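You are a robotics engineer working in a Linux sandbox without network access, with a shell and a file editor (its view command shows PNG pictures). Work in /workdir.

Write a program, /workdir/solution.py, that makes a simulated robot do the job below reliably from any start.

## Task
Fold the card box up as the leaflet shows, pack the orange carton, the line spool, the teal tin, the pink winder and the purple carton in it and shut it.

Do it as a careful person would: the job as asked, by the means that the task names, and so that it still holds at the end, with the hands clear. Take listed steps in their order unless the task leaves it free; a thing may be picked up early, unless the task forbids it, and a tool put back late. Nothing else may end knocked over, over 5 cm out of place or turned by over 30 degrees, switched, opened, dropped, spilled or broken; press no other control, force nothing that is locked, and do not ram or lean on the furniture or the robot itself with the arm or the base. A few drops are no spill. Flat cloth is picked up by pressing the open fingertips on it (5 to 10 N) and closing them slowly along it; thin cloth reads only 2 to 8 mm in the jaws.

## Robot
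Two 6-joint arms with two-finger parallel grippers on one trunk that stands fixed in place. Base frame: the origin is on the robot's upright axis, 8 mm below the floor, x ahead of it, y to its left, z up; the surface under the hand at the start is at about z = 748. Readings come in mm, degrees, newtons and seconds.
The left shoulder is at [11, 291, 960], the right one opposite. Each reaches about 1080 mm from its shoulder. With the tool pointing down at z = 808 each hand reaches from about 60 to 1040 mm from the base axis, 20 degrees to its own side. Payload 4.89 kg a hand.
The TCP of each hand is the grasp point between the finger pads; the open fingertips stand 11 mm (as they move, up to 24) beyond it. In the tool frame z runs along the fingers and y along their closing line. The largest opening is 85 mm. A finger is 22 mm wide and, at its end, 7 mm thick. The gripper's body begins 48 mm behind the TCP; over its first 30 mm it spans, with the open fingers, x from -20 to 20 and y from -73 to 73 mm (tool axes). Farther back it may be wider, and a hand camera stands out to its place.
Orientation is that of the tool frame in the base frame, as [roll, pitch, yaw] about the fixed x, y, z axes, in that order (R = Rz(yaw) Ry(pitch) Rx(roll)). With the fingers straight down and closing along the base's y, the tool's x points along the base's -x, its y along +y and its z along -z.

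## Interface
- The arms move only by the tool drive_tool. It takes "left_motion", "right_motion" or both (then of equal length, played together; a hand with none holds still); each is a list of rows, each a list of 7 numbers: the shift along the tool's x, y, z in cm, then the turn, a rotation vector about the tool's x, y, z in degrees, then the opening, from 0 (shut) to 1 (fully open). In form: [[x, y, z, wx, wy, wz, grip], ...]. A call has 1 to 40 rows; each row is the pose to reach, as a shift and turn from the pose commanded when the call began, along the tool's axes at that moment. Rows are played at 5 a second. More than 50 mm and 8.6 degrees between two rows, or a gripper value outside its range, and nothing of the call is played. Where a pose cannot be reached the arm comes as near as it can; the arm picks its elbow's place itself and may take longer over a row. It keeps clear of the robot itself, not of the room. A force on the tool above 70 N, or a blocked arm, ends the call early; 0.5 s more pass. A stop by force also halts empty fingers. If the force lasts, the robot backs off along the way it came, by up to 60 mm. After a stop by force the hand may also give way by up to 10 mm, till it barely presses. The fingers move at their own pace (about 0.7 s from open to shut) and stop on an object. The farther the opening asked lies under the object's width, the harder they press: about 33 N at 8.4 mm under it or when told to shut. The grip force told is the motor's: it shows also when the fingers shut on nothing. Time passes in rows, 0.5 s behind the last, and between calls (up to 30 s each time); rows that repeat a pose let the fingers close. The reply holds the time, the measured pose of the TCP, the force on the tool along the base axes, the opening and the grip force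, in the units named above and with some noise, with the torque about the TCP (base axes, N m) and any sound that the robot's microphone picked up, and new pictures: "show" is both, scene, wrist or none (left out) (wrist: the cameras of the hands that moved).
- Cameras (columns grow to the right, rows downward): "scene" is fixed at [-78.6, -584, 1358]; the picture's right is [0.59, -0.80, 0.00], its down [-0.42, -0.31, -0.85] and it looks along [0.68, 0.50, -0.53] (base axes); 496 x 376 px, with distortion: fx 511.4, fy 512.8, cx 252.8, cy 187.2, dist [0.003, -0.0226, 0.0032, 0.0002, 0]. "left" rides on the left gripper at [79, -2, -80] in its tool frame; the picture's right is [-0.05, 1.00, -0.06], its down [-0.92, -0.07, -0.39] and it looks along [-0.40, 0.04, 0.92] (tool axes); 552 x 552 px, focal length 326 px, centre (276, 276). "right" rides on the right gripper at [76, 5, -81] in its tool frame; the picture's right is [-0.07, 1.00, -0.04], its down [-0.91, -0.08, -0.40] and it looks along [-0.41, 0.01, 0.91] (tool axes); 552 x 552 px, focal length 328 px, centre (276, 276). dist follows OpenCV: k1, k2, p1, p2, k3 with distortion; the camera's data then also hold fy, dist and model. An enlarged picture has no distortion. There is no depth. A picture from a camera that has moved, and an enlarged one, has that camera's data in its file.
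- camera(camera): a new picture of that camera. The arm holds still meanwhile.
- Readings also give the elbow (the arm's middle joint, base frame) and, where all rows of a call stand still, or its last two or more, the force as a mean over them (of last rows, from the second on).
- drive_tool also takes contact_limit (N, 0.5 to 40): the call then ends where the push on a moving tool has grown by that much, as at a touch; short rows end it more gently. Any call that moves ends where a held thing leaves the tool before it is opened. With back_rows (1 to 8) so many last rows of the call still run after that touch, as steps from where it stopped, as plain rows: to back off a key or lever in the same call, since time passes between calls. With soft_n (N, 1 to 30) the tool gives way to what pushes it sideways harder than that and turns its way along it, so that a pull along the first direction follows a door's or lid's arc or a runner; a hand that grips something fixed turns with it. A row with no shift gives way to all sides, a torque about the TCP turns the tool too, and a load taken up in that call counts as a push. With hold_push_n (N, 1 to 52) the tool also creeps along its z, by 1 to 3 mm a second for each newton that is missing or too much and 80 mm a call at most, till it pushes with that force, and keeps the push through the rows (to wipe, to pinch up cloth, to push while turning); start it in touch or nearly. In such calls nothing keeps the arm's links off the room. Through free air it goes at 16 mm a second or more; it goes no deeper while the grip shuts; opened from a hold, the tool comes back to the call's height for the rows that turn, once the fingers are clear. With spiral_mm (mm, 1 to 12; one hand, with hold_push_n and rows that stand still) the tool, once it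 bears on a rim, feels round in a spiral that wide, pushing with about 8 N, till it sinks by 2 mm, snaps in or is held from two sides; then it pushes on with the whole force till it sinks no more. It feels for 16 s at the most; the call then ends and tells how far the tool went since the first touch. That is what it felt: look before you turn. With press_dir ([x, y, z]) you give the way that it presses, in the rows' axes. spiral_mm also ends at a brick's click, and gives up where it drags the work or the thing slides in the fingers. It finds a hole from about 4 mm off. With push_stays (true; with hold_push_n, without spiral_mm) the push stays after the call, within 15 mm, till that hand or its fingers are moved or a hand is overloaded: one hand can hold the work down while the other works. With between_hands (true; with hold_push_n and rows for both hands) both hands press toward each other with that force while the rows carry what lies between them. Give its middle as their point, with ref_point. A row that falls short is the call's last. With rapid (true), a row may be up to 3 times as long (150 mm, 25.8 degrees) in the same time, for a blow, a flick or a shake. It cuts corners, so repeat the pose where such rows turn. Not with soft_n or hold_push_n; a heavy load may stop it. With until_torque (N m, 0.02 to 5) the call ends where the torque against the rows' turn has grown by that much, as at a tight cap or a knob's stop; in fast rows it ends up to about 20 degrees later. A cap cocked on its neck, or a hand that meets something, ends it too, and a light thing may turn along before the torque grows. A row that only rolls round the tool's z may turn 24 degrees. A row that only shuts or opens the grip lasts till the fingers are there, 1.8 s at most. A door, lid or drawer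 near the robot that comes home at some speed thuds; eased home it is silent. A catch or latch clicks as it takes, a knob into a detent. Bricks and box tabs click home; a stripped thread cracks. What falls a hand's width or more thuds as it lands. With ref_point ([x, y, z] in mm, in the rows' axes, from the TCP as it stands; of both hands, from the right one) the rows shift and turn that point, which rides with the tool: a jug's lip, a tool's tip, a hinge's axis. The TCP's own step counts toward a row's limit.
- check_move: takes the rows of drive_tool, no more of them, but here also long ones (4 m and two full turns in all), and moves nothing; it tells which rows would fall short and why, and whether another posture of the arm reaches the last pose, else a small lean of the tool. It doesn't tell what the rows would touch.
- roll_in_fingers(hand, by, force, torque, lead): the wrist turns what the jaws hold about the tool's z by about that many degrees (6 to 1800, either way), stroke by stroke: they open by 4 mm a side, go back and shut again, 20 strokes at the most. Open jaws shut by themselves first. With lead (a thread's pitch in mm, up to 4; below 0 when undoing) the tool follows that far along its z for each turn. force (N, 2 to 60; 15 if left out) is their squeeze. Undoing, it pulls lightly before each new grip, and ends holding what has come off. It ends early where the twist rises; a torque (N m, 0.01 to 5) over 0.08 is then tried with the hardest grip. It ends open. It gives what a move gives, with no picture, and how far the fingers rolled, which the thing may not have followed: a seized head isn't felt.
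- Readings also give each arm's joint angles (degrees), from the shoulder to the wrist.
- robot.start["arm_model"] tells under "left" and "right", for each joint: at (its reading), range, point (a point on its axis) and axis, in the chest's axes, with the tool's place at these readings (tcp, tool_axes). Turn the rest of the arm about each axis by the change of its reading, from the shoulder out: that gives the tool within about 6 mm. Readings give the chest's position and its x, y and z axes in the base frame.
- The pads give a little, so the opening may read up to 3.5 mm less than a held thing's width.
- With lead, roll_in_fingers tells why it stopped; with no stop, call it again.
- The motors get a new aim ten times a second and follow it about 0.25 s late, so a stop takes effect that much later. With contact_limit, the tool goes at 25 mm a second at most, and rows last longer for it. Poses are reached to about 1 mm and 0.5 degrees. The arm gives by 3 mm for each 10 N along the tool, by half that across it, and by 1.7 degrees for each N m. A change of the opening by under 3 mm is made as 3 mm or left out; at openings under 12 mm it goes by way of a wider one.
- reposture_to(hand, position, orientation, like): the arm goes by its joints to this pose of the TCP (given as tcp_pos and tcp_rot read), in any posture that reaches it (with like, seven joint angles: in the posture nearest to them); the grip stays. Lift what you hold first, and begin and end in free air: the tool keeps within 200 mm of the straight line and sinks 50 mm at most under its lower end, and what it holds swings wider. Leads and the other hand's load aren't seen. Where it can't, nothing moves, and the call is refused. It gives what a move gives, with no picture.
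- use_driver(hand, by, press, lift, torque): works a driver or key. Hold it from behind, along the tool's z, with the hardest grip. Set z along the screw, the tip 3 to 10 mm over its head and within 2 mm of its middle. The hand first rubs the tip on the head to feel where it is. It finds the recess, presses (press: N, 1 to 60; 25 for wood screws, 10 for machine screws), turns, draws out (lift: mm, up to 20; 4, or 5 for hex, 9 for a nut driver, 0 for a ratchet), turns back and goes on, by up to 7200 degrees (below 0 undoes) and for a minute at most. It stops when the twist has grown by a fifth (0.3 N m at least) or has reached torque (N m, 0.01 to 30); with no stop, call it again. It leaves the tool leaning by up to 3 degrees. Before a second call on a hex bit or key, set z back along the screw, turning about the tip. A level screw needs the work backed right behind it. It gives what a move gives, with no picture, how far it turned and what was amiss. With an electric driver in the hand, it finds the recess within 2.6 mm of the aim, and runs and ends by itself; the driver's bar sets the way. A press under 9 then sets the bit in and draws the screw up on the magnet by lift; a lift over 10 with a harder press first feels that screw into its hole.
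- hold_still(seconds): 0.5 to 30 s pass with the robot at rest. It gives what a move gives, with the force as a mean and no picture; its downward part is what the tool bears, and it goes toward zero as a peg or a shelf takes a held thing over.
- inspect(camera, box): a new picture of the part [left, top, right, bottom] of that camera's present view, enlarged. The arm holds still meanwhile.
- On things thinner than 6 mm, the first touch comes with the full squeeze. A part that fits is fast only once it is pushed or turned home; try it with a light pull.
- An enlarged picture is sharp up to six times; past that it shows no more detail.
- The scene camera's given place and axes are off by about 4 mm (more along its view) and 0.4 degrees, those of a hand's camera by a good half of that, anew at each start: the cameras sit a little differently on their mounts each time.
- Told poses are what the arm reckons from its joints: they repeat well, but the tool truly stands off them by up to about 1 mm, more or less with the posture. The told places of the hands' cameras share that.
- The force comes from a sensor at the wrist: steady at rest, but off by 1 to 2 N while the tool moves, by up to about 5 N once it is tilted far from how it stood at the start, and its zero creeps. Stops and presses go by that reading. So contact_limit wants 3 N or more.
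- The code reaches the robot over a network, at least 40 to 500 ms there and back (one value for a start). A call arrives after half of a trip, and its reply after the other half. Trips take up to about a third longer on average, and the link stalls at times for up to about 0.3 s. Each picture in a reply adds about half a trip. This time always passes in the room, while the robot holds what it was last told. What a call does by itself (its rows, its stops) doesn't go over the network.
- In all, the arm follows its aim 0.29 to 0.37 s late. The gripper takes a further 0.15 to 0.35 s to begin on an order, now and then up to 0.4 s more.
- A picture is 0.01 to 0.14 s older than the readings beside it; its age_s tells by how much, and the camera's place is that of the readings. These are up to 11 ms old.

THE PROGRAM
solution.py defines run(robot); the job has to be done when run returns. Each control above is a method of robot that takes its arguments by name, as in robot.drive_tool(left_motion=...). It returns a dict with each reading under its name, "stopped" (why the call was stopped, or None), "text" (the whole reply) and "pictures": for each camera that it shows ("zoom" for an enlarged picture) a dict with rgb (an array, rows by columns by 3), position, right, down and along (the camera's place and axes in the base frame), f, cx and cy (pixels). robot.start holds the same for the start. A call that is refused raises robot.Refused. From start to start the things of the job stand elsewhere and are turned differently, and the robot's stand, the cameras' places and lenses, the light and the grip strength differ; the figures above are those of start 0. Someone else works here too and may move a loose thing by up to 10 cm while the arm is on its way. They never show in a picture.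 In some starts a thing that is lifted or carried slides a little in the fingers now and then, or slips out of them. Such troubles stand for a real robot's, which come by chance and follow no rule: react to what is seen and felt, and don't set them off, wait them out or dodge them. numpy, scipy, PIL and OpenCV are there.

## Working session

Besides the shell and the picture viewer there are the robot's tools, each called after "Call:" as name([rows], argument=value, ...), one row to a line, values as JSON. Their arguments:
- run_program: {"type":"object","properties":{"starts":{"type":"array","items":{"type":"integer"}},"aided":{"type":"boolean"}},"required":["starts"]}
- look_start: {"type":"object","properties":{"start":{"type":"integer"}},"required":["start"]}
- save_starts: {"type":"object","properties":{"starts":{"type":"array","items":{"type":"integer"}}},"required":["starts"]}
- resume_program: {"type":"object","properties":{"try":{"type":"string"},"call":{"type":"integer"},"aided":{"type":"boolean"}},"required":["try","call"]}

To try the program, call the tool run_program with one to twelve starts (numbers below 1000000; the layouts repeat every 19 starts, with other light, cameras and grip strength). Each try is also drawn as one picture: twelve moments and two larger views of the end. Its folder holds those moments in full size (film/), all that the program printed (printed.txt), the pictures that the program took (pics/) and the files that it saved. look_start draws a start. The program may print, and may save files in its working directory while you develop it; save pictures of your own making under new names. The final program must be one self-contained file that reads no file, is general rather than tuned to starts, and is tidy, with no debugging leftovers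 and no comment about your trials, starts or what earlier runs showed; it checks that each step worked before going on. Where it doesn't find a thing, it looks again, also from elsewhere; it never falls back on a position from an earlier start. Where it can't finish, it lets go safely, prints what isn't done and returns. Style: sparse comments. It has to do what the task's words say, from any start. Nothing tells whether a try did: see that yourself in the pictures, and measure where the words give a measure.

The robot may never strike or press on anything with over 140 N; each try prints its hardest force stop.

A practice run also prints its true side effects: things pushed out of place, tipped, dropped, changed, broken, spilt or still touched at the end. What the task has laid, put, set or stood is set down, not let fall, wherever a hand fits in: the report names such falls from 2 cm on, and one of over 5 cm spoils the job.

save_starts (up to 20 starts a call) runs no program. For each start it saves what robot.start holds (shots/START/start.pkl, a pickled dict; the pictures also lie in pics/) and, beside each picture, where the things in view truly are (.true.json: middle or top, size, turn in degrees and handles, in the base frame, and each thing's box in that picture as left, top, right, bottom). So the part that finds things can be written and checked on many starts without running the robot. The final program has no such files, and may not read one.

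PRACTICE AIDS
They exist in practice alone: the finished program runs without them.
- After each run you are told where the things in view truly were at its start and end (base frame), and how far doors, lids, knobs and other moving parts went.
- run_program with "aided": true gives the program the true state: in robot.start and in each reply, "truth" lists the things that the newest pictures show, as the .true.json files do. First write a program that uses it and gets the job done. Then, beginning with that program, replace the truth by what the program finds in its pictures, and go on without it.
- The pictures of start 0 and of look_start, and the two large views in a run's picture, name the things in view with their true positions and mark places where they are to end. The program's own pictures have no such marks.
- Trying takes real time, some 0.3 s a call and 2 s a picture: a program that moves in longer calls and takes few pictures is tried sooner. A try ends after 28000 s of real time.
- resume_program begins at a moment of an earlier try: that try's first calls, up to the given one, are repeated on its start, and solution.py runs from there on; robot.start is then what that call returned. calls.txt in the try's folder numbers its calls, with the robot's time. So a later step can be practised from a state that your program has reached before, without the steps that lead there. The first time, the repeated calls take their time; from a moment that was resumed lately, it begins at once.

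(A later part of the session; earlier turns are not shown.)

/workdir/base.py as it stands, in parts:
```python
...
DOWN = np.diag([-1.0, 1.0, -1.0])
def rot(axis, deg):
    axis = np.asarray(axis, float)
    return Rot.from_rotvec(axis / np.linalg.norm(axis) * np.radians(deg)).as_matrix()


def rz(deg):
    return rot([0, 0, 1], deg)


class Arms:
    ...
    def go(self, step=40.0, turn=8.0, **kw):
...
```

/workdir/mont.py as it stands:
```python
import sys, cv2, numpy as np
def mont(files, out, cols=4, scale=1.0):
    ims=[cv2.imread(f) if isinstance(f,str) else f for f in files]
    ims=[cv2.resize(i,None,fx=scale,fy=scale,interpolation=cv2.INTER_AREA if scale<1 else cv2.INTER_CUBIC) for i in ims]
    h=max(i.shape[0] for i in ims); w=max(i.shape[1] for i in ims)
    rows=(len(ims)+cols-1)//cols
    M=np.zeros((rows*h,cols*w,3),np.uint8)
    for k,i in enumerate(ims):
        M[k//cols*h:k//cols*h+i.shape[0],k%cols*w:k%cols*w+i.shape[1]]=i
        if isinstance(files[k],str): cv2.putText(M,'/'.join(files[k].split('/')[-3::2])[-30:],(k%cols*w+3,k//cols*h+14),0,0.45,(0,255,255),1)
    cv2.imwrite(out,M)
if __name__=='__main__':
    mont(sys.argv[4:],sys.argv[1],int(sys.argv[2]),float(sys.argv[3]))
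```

```bash
cd /workdir; ls -R runs/002_start0; cat runs/002_start0/calls.txt; cd runs/002_start0/pics; python3 /workdir/mont.py /workdir/v/a.png 3 1 $(ls *zoom*.png | head -4) $(ls *right.png | tail -2)
```

```text
runs/002_start0:
calls.txt
film
film.png
out.pkl
pics
printed.txt
solution.py

runs/002_start0/film:
00_0s.png
01_0s.png
02_3s.png
03_3s.png
04_3s.png
05_3s.png
06_7s.png
07_7s.png
08_7s.png
09_7s.png
10_7s.png
11_7s.png

runs/002_start0/pics:
000_left.json
000_left.png
000_right.json
000_right.png
000_scene.json
000_scene.png
001_left.json
001_left.png
001_right.json
001_right.png
001_scene.json
001_scene.png
002_zoom.json
002_zoom.png
003_zoom.json
003_zoom.png
004_zoom.json
004_zoom.png
005_zoom.json
005_zoom.png
006_right.json
006_right.png
006_scene.json
006_scene.png
007_zoom.json
007_zoom.png
008_zoom.json
008_zoom.png
009_zoom.json
009_zoom.png
010_zoom.json
010_zoom.png
1 3.0 s drive_tool
2 3.1 s inspect
3 3.2 s inspect
4 3.3 s inspect
5 3.4 s inspect
6 6.6 s drive_tool
7 6.7 s inspect
8 6.8 s inspect
9 6.9 s inspect
10 7.0 s inspect
```

View /workdir/v/a.png

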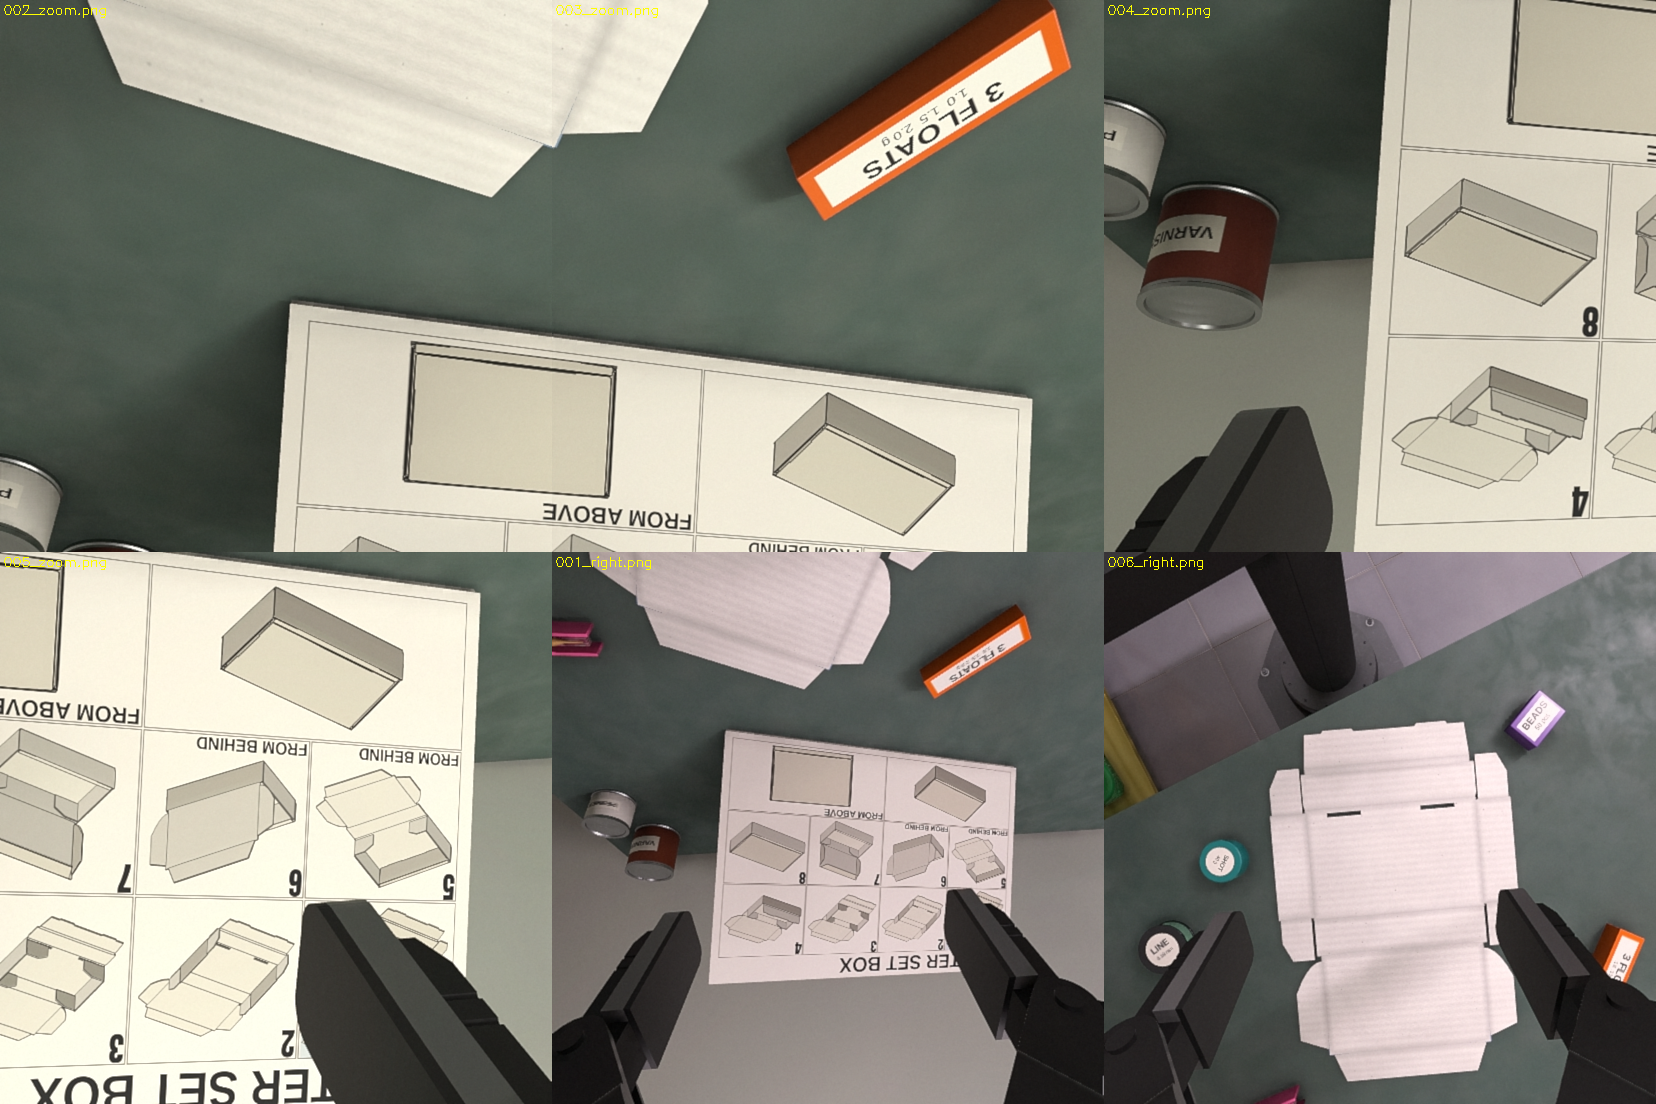

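```bash
cd /workdir; cat > main.py <<'E'
import pickle
def run(robot):
    A = Arms(robot)
    out={}
    r=A.go(left=([560,250,1080],DOWN,1), right=([680,-130,1010],rot([0,1,0],-48)@DOWN,1), show="wrist")
    out['a']=r
    k=0
    for y in (170,270,370):
        for x in (100,200,300,400):
            out['z%d'%k]=robot.inspect(camera="right",box=[x,y,x+120,y+120]); k+=1
    r=A.go(right=([560,-120,1000],rz(-25)@rot([0,1,0],24)@DOWN,1), show="wrist")
    out['b']=r
    k=0
    for y in (110,240,370):
        for x in (150,290):
            out['y%d'%k]=robot.inspect(camera="right",box=[x,y,x+145,y+145]); k+=1
    pickle.dump(out,open('out.pkl','wb'))
E
cat base.py main.py > solution.py
```

```text
(no output)
```

Call:
run_program(starts=[0], aided=true)

```text
start 0: the program ran to its end; ended at 8 s after 20 calls; force stops 0; side effects: none; picture: runs/003_start0/film.png
truly, at the start (base frame, mm): card box middle [528.0, -104.0, 749.0], turned -115.0 degrees; orange carton middle [741.0, 33.0, 758.0], turned -52.0 degrees; card box inside top [529.0, -104.0, 751.0], turned -115.0 degrees; line spool middle [491.0, -358.0, 756.0], turned 98.0 degrees; teal tin middle [441.0, -260.0, 758.0], turned -56.0 degrees; pink winder middle [697.0, -350.0, 757.0], turned 174.0 degrees; purple carton middle [472.0, 95.0, 757.0], turned 112.0 degrees; card box right back ear middle [552.0, -236.0, 749.0], turned to 0.0 degrees (shut 90.0, open 0.0); card box right lid wing middle [626.0, -259.0, 749.0], turned to 0.0 degrees (shut 90.0, open 0.0); card box left front ear middle [501.0, 30.0, 749.0], turned to 0.0 degrees (shut 90.0, open 0.0); card box right side middle [482.0, -204.0, 749.0], turned to 0.0 degrees (shut 90.0, open 0.0); card box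 left side middle [574.0, -3.0, 749.0], turned to 0.0 degrees (shut 90.0, open 0.0); card box left back ear middle [644.0, -35.0, 749.0], turned to 0.0 degrees (shut 90.0, open 0.0); card box right front ear middle [410.0, -171.0, 749.0], turned to 0.0 degrees (shut 90.0, open 0.0); card box front wall middle [456.0, -71.0, 749.0], turned to -0.0 degrees (shut 90.0, open 0.0); card box wall top middle [436.0, -62.0, 749.0], turned to -0.0 degrees (shut 90.0, open 0.0)
truly, at the end (base frame, mm): card box middle [528.0, -104.0, 749.0], turned -115.0 degrees; orange carton middle [741.0, 33.0, 758.0], turned -52.0 degrees; card box inside top [529.0, -104.0, 751.0], turned -115.0 degrees; line spool middle [491.0, -358.0, 756.0], turned 98.0 degrees; teal tin middle [441.0, -260.0, 758.0], turned -56.0 degrees; pink winder middle [697.0, -350.0, 757.0], turned 174.0 degrees; purple carton middle [472.0, 95.0, 757.0], turned 112.0 degrees; card box back wall middle [599.0, -136.0, 749.0], turned to -0.0 degrees (shut 90.0, open 0.0); card box front wall middle [456.0, -71.0, 749.0], turned to -0.0 degrees (shut 90.0, open 0.0); card box right side middle [482.0, -204.0, 749.0], turned to 0.0 degrees (shut 90.0, open 0.0); card box lid middle [665.0, -166.0, 749.0], turned to -0.0 degrees (shut 90.0, open 0.0); card box right back ear middle [552.0, -236.0, 749.0], turned to 0.0 degrees (shut 90.0, open 0.0); card box left side middle [574.0, -3.0, 749.0], turned to 0.0 degrees (shut 90.0, open 0.0); card box left back ear middle [644.0, -35.0, 749.0], turned to 0.0 degrees (shut 90.0, open 0.0); card box wall top middle [436.0, -62.0, 749.0], turned to -0.0 degrees (shut 90.0, open 0.0); card box right lid wing middle [626.0, -259.0, 749.0], turned to 0.0 degrees (shut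 90.0, open 0.0)
truly, parts that move: card box right back ear turns from 90 (shut) to 0 (open) degrees: 0 at the start, 0 to 0 on the way, 0 at the end; card box right lid wing turns from 90 (shut) to 0 (open) degrees: 0 at the start, 0 to 0 on the way, 0 at the end; card box left front ear turns from 90 (shut) to 0 (open) degrees: 0 at the start, 0 to 0 on the way, 0 at the end; card box right side turns from 90 (shut) to 0 (open) degrees: 0 at the start, 0 to 0 on the way, 0 at the end; card box left side turns from 90 (shut) to 0 (open) degrees: 0 at the start, 0 to 0 on the way, 0 at the end; card box left back ear turns from 90 (shut) to 0 (open) degrees: 0 at the start, 0 to 0 on the way, 0 at the end; card box right front ear turns from 90 (shut) to 0 (open) degrees: 0 at the start, 0 to 0 on the way, 0 at the end; card box front wall turns from 90 (shut) to 0 (open) degrees: -0 at the start, -0 to -0 on the way, -0 at the end
```

```bash
cd /workdir; python3 - <<'E'
import pickle,cv2,numpy as np
o=pickle.load(open('runs/003_start0/out.pkl','rb'))
print(o['z0'].keys(), {k:v for k,v in o['z0']['pictures']['zoom'].items() if k!='rgb'})
s=552/120
M=np.zeros((int(320*s)+2,int(420*s)+2,3),np.uint8)
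k=0
for y in (170,270,370):
    for x in (100,200,300,400):
        im=o['z%d'%k]['pictures']['zoom']['rgb'];k+=1
        Y,X=int((y-170)*s),int((x-100)*s)
        M[Y:Y+552,X:X+552]=im
cv2.imwrite('v/a.png',M[::-1,::-1,::-1])
# blank rectified
c=np.array([528.3,-103.7,750.]);a=np.radians(-114.5)
ex=np.array([np.cos(a),np.sin(a),0]);ey=np.array([-np.sin(a),np.cos(a),0])
S=4
u,v=np.meshgrid(np.arange(-150*S,150*S)/S,np.arange(250*S,-170*S,-1)/S)
P=c+u[...,None]*ex+v[...,None]*ey
out=np.zeros(u.shape+(3,),np.uint8)
for k in range(6):
    p=o['y%d'%k]['pictures']['zoom']
    d=P-p['position'];z=d@p['along']
    x=(d@p['right']/z*p['f']+p['cx']).astype(np.float32);y=(d@p['down']/z*p['f']+p['cy']).astype(np.float32)
    w=cv2.remap(p['rgb'],x-.5,y-.5,cv2.INTER_CUBIC);m=(x>2)&(x<550)&(y>2)&(y<550)
    out[m]=w[m]
out=np.ascontiguousarray(out[...,::-1])
for t in range(-140,150,20): cv2.putText(out,str(t),((t+150)*S-10,20),0,.45,(0,255,255));cv2.line(out,((t+150)*S,25),((t+150)*S,35),(0,255,255))
for t in range(-160,250,20): cv2.putText(out,str(t),(0,(250-t)*S),0,.45,(0,255,255));cv2.line(out,(30,(250-t)*S),(45,(250-t)*S),(0,255,255))
cv2.imwrite('v/b.png',out)
for k in ('a','b','y0','y1','y4','y5'):
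  print(k,[t['name'] for t in o[k].get('truth',[])])
T={t['name']:t for k in o for t in o[k].get('truth',[])}
for t in T.values(): print(t)
E
```

```text
dict_keys(['stopped', 'text', '4.60 times; it has an f, cx and cy of its own', 'truth', 'pictures']) {'position': array([ 568.8, -127.5, 1008.5]), 'right': array([0.0189, 0.9966, 0.0803]), 'down': array([ 0.3065, -0.0822,  0.9483]), 'along': array([ 0.9517,  0.0066, -0.307 ]), 'f': 1506.6, 'cx': 809.6, 'cy': 487.6, 'age_s': 0.047}
a ['card box', 'orange carton', 'card box inside', 'line spool', 'teal tin', 'pink winder', 'purple carton', 'card box lid', 'card box left lid wing', 'card box lid flap', 'card box back wall', 'card box left back ear', 'card box right lid wing', 'card box right back ear', 'card box left side', 'card box right side']
b ['card box', 'orange carton', 'card box inside', 'line spool', 'teal tin', 'pink winder', 'purple carton', 'card box back wall', 'card box front wall', 'card box right side', 'card box lid', 'card box right back ear', 'card box left side', 'card box left back ear', 'card box wall top', 'card box right lid wing']
y0 ['card box', 'orange carton', 'card box inside', 'line spool', 'teal tin', 'pink winder', 'purple carton', 'card box back wall', 'card box front wall', 'card box right side', 'card box lid', 'card box right back ear', 'card box left side', 'card box left back ear', 'card box wall top', 'card box right lid wing']
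y1 ['card box', 'orange carton', 'card box inside', 'line spool', 'teal tin', 'pink winder', 'purple carton', 'card box back wall', 'card box front wall', 'card box right side', 'card box lid', 'card box right back ear', 'card box left side', 'card box left back ear', 'card box wall top', 'card box right lid wing']
y4 ['card box', 'orange carton', 'card box inside', 'line spool', 'teal tin', 'pink winder', 'purple carton', 'card box back wall', 'card box front wall', 'card box right side', 'card box lid', 'card box right back ear', 'card box left side', 'card box left back ear', 'card box wall top', 'card box right lid wing']
y5 ['card box', 'orange carton', 'card box inside', 'line spool', 'teal tin', 'pink winder', 'purple carton', 'card box back wall', 'card box front wall', 'card box right side', 'card box lid', 'card box right back ear', 'card box left side', 'card box left back ear', 'card box wall top', 'card box right lid wing']
{'name': 'card box', 'centre': [528.0, -104.0, 749.0], 'size': [183.0, 118.0, 3.0], 'yaw': -115.0, 'tilt': 0, 'foot_top_z': [748.0, 751.0]}
{'name': 'orange carton', 'centre': [741.0, 33.0, 758.0], 'size': [97.0, 27.0, 21.0], 'yaw': -52.0, 'tilt': 0, 'foot_top_z': [748.0, 769.0]}
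{'name': 'card box inside', 'top': [529.0, -104.0, 751.0], 'size': [156.0, 81.0], 'yaw': -115.0}
{'name': 'line spool', 'centre': [491.0, -358.0, 756.0], 'size': [51.0, 51.0, 17.0], 'yaw': 98.0, 'tilt': 0, 'foot_top_z': [748.0, 765.0]}
{'name': 'teal tin', 'centre': [441.0, -260.0, 758.0], 'size': [43.0, 43.0, 22.0], 'yaw': -56.0, 'tilt': 0, 'foot_top_z': [748.0, 769.0]}
{'name': 'pink winder', 'centre': [697.0, -350.0, 757.0], 'size': [20.0, 69.0, 19.0], 'yaw': 174.0, 'tilt': 0, 'foot_top_z': [748.0, 766.0]}
{'name': 'purple carton', 'centre': [472.0, 95.0, 757.0], 'size': [47.0, 35.0, 19.0], 'yaw': 112.0, 'tilt': 0, 'foot_top_z': [748.0, 767.0]}
{'name': 'card box lid', 'centre': [665.0, -166.0, 749.0], 'moves': 'turns', 'axis': [-0.41, -0.91, 0.0], 'pivot': [616.0, -144.0, 749.0], 'now': -0.0, 'shut_open': [90.0, 0.0]}
{'name': 'card box left lid wing', 'centre': [709.0, -76.0, 749.0], 'handles': [[720.0, -72.0, 749.0]], 'moves': 'turns', 'axis': [0.91, -0.41, 0.0], 'pivot': [701.0, -87.0, 749.0], 'now': 0.0, 'shut_open': [90.0, 0.0]}
{'name': 'card box lid flap', 'centre': [728.0, -195.0, 749.0], 'handles': [[734.0, -198.0, 749.0]], 'moves': 'turns', 'axis': [-0.41, -0.91, 0.0], 'pivot': [714.0, -189.0, 749.0], 'now': 0.0, 'shut_open': [90.0, 0.0]}
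{'name': 'card box back wall', 'centre': [599.0, -136.0, 749.0], 'moves': 'turns', 'axis': [-0.41, -0.91, 0.0], 'pivot': [581.0, -128.0, 749.0], 'now': -0.0, 'shut_open': [90.0, 0.0]}
{'name': 'card box left back ear', 'centre': [644.0, -35.0, 749.0], 'handles': [[655.0, -49.0, 749.0]], 'moves': 'turns', 'axis': [-0.41, -0.91, 0.0], 'pivot': [624.0, -26.0, 749.0], 'now': 0.0, 'shut_open': [90.0, 0.0]}
{'name': 'card box right lid wing', 'centre': [626.0, -259.0, 749.0], 'handles': [[630.0, -270.0, 749.0]], 'moves': 'turns', 'axis': [-0.91, 0.41, 0.0], 'pivot': [629.0, -246.0, 749.0], 'now': 0.0, 'shut_open': [90.0, 0.0]}
{'name': 'card box right back ear', 'centre': [552.0, -236.0, 749.0], 'handles': [[568.0, -239.0, 749.0]], 'moves': 'turns', 'axis': [-0.41, -0.91, 0.0], 'pivot': [532.0, -228.0, 749.0], 'now': 0.0, 'shut_open': [90.0, 0.0]}
{'name': 'card box left side', 'centre': [574.0, -3.0, 749.0], 'moves': 'turns', 'axis': [0.91, -0.41, 0.0], 'pivot': [566.0, -20.0, 749.0], 'now': 0.0, 'shut_open': [90.0, 0.0]}
{'name': 'card box right side', 'centre': [482.0, -204.0, 749.0], 'moves': 'turns', 'axis': [-0.91, 0.41, 0.0], 'pivot': [490.0, -187.0, 749.0], 'now': 0.0, 'shut_open': [90.0, 0.0]}
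{'name': 'card box front wall', 'centre': [456.0, -71.0, 749.0], 'moves': 'turns', 'axis': [0.41, 0.91, 0.0], 'pivot': [474.0, -79.0, 749.0], 'now': -0.0, 'shut_open': [90.0, 0.0]}
{'name': 'card box wall top', 'centre': [436.0, -62.0, 749.0], 'moves': 'turns', 'axis': [0.41, 0.91, 0.0], 'pivot': [439.0, -63.0, 749.0], 'now': -0.0, 'shut_open': [90.0, 0.0]}
```

View /workdir/v/a.png

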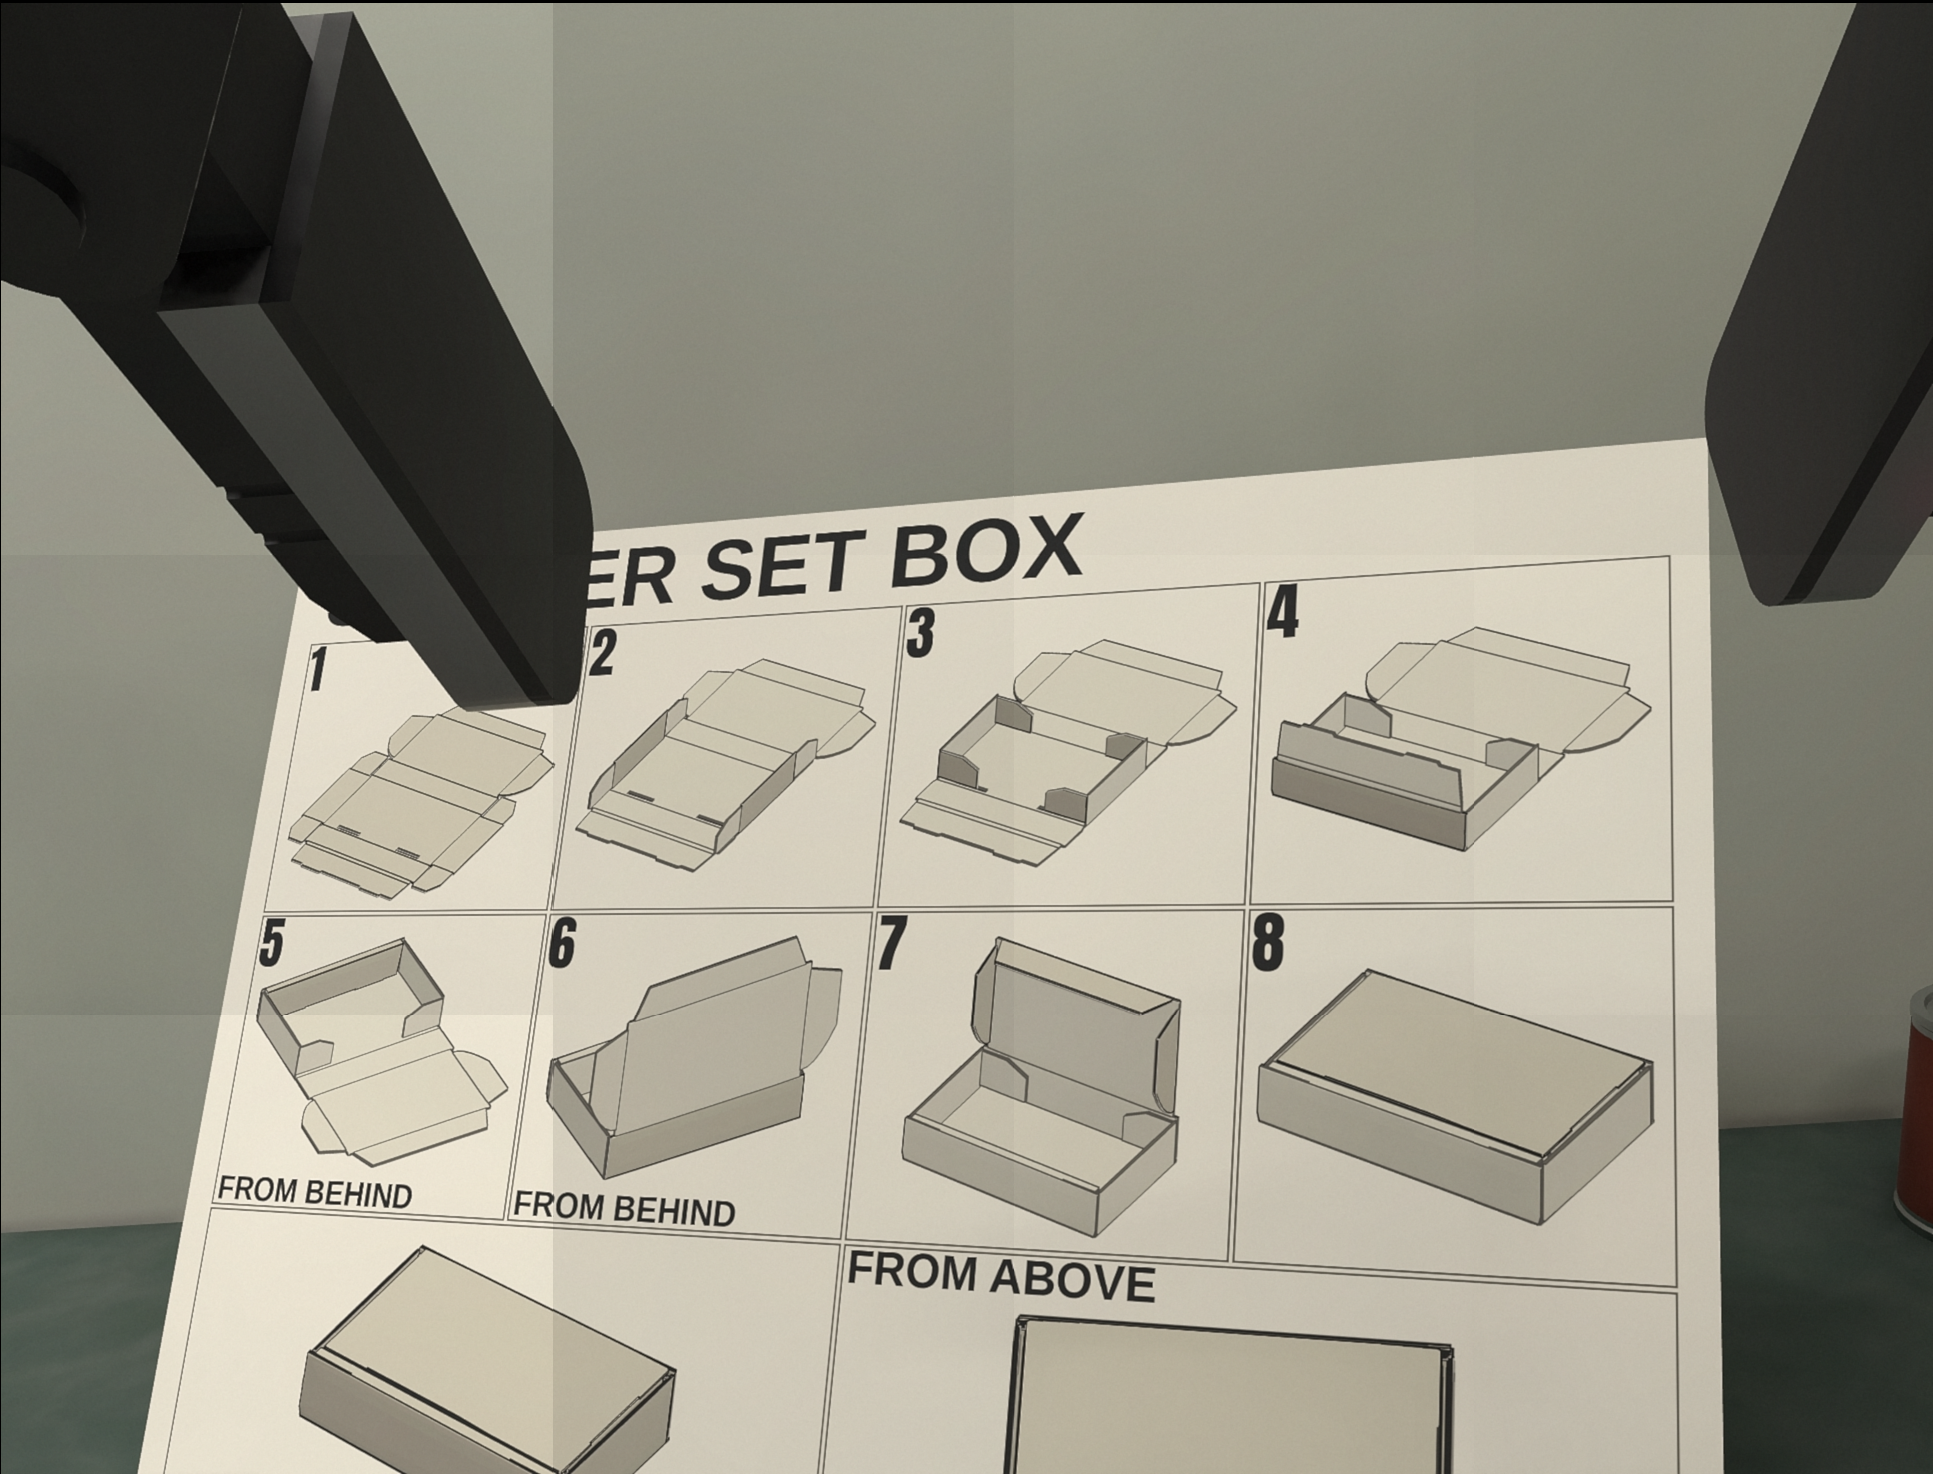

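View /workdir/v/b.png

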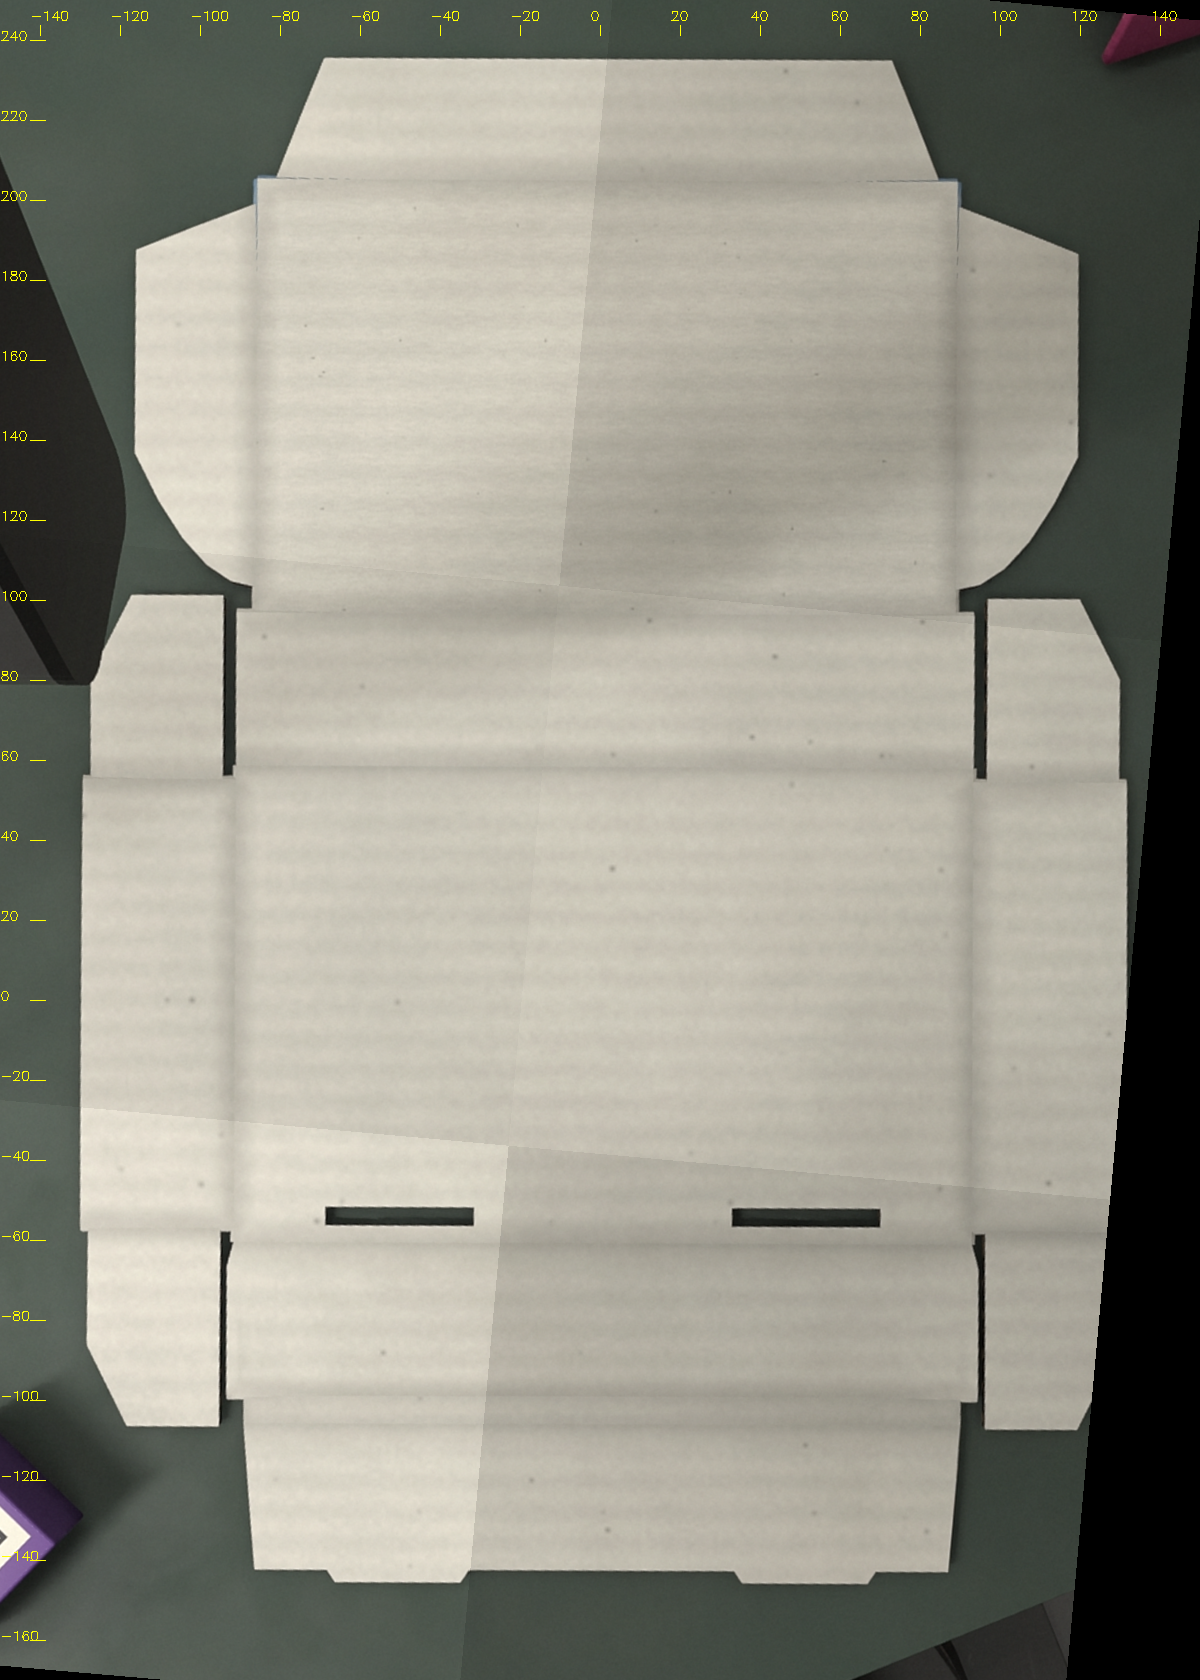

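```bash
cd /workdir; python3 -c "import mujoco" ; python3 -c "import matplotlib"; python3 -c "import cv2,scipy,numpy;print(cv2.__version__,scipy.__version__,numpy.__version__)"; cat > main.py <<'E'
import pickle
def run(robot):
    A = Arms(robot)
    out={}
    A.go(left=([560,150,1080],rz(-90)@DOWN,1), right=([560,-200,980],DOWN,0))
    r=A.go(left=([560,60,1080],rz(-90)@rot([0,1,0],-66)@DOWN,1))
    for g in (0,1):
      for a in (0,90):
        A.go(right=([560,-200,950],rz(a)@DOWN,g))
        r=robot.hold_still(seconds=1)
        out[g,a]=(r,robot.inspect(camera="left",box=[150,130,400,380]),robot.inspect(camera="left",box=[216,250,336,370]))
    pickle.dump(out,open('out.pkl','wb'))
E
cat base.py main.py > solution.py
```

```text
4.12.0 1.16.1 2.3.5
Traceback (most recent call last):
  File "<string>", line 1, in <module>
    import matplotlib
ModuleNotFoundError: No module named 'matplotlib'
```

Call:
run_program(starts=[0], aided=true)

```text
start 0: the program ran to its end; ended at 23 s after 18 calls; force stops 0; side effects: none; picture: runs/004_start0/film.png
truly, at the start (base frame, mm): card box middle [528.0, -104.0, 749.0], turned -115.0 degrees; orange carton middle [741.0, 33.0, 758.0], turned -52.0 degrees; card box inside top [529.0, -104.0, 751.0], turned -115.0 degrees; line spool middle [491.0, -358.0, 756.0], turned 98.0 degrees; teal tin middle [441.0, -260.0, 758.0], turned -56.0 degrees; pink winder middle [697.0, -350.0, 757.0], turned 174.0 degrees; purple carton middle [472.0, 95.0, 757.0], turned 112.0 degrees; card box right back ear middle [552.0, -236.0, 749.0], turned to 0.0 degrees (shut 90.0, open 0.0); card box right lid wing middle [626.0, -259.0, 749.0], turned to 0.0 degrees (shut 90.0, open 0.0); card box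 left front ear middle [501.0, 30.0, 749.0], turned to 0.0 degrees (shut 90.0, open 0.0); card box right side middle [482.0, -204.0, 749.0], turned to 0.0 degrees (shut 90.0, open 0.0); card box left side middle [574.0, -3.0, 749.0], turned to 0.0 degrees (shut 90.0, open 0.0); card box left back ear middle [644.0, -35.0, 749.0], turned to 0.0 degrees (shut 90.0, open 0.0); card box right front ear middle [410.0, -171.0, 749.0], turned to 0.0 degrees (shut 90.0, open 0.0); card box front wall middle [456.0, -71.0, 749.0], turned to -0.0 degrees (shut 90.0, open 0.0); card box wall top middle [436.0, -62.0, 749.0], turned to -0.0 degrees (shut 90.0, open 0.0)
truly, at the end (base frame, mm): card box middle [528.0, -104.0, 749.0], turned -115.0 degrees; orange carton middle [741.0, 33.0, 758.0], turned -52.0 degrees; card box inside top [529.0, -104.0, 751.0], turned -115.0 degrees; line spool middle [491.0, -358.0, 756.0], turned 98.0 degrees; teal tin middle [441.0, -260.0, 758.0], turned -56.0 degrees; pink winder middle [697.0, -350.0, 757.0], turned 174.0 degrees; purple carton middle [472.0, 95.0, 757.0], turned 112.0 degrees; card box right back ear middle [552.0, -236.0, 749.0], turned to 0.0 degrees (shut 90.0, open 0.0); card box back wall middle [599.0, -136.0, 749.0], turned to -0.0 degrees (shut 90.0, open 0.0); card box right side middle [482.0, -204.0, 749.0], turned to 0.0 degrees (shut 90.0, open 0.0); card box right lid wing middle [626.0, -259.0, 749.0], turned to 0.0 degrees (shut 90.0, open 0.0); card box lid middle [665.0, -166.0, 749.0], turned to -0.0 degrees (shut 90.0, open 0.0); card box right front ear middle [410.0, -171.0, 749.0], turned to 0.0 degrees (shut 90.0, open 0.0); card box front wall middle [456.0, -71.0, 749.0], turned to -0.0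 degrees (shut 90.0, open 0.0); card box lid flap middle [728.0, -195.0, 749.0], turned to 0.0 degrees (shut 90.0, open 0.0); card box left back ear middle [644.0, -35.0, 749.0], turned to 0.0 degrees (shut 90.0, open 0.0)
truly, parts that move: card box right back ear turns from 90 (shut) to 0 (open) degrees: 0 at the start, 0 to 0 on the way, 0 at the end; card box right lid wing turns from 90 (shut) to 0 (open) degrees: 0 at the start, 0 to 0 on the way, 0 at the end; card box left front ear turns from 90 (shut) to 0 (open) degrees: 0 at the start, 0 to 0 on the way, 0 at the end; card box right side turns from 90 (shut) to 0 (open) degrees: 0 at the start, 0 to 0 on the way, 0 at the end; card box left side turns from 90 (shut) to 0 (open) degrees: 0 at the start, 0 to 0 on the way, 0 at the end; card box left back ear turns from 90 (shut) to 0 (open) degrees: 0 at the start, 0 to 0 on the way, 0 at the end; card box right front ear turns from 90 (shut) to 0 (open) degrees: 0 at the start, 0 to 0 on the way, 0 at the end; card box front wall turns from 90 (shut) to 0 (open) degrees: -0 at the start, -0 to -0 on the way, -0 at the end
```

```bash
cd /workdir; python3 - <<'E'
import pickle,cv2,numpy as np,glob
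from scipy.spatial.transform import Rotation as Rot
from mont import mont
o=pickle.load(open(sorted(glob.glob('runs/*/out.pkl'))[-1],'rb'))
ims=[]
for (g,a),(r,z,z2) in o.items():
    if (g,a)==(1,0): continue
    c=np.array(r['right_tcp_pos']);R=Rot.from_euler('xyz',r['right_tcp_rot'],degrees=True).as_matrix()
    ex=R[:,0] if a==0 else R[:,1]
    S=3
    u,v=np.meshgrid(np.arange(-100*S,120*S)/S,np.arange(-230*S,40*S)/S)
    P=c+u[...,None]*ex+v[...,None]*R[:,2]
    out=np.zeros(u.shape+(3,),np.uint8)
    for q in (z,z2):
        p=q['pictures']['zoom']
        d=P-p['position'];zz=d@p['along']
        x=(d@p['right']/zz*p['f']+p['cx']).astype(np.float32);y=(d@p['down']/zz*p['f']+p['cy']).astype(np.float32)
        w=cv2.remap(p['rgb'],x-.5,y-.5,cv2.INTER_CUBIC);m=(x>2)&(x<550)&(y>2)&(y<550)
        out[m]=w[m]
    out=np.ascontiguousarray((255*(out[...,::-1]/255)**.55).astype(np.uint8))
    for t in range(-80,120,20): cv2.putText(out,str(t),((t+100)*S-10,20),0,.4,(0,255,255));out[::4,(t+100)*S]=(0,255,255)
    for t in range(-220,40,20): cv2.putText(out,str(t),(0,(230+t)*S),0,.4,(0,255,255));out[(230+t)*S,::4]=(0,255,255)
    ims.append(out)
mont(ims,'v/a.png',3)
E
```

```text
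(no output)
```

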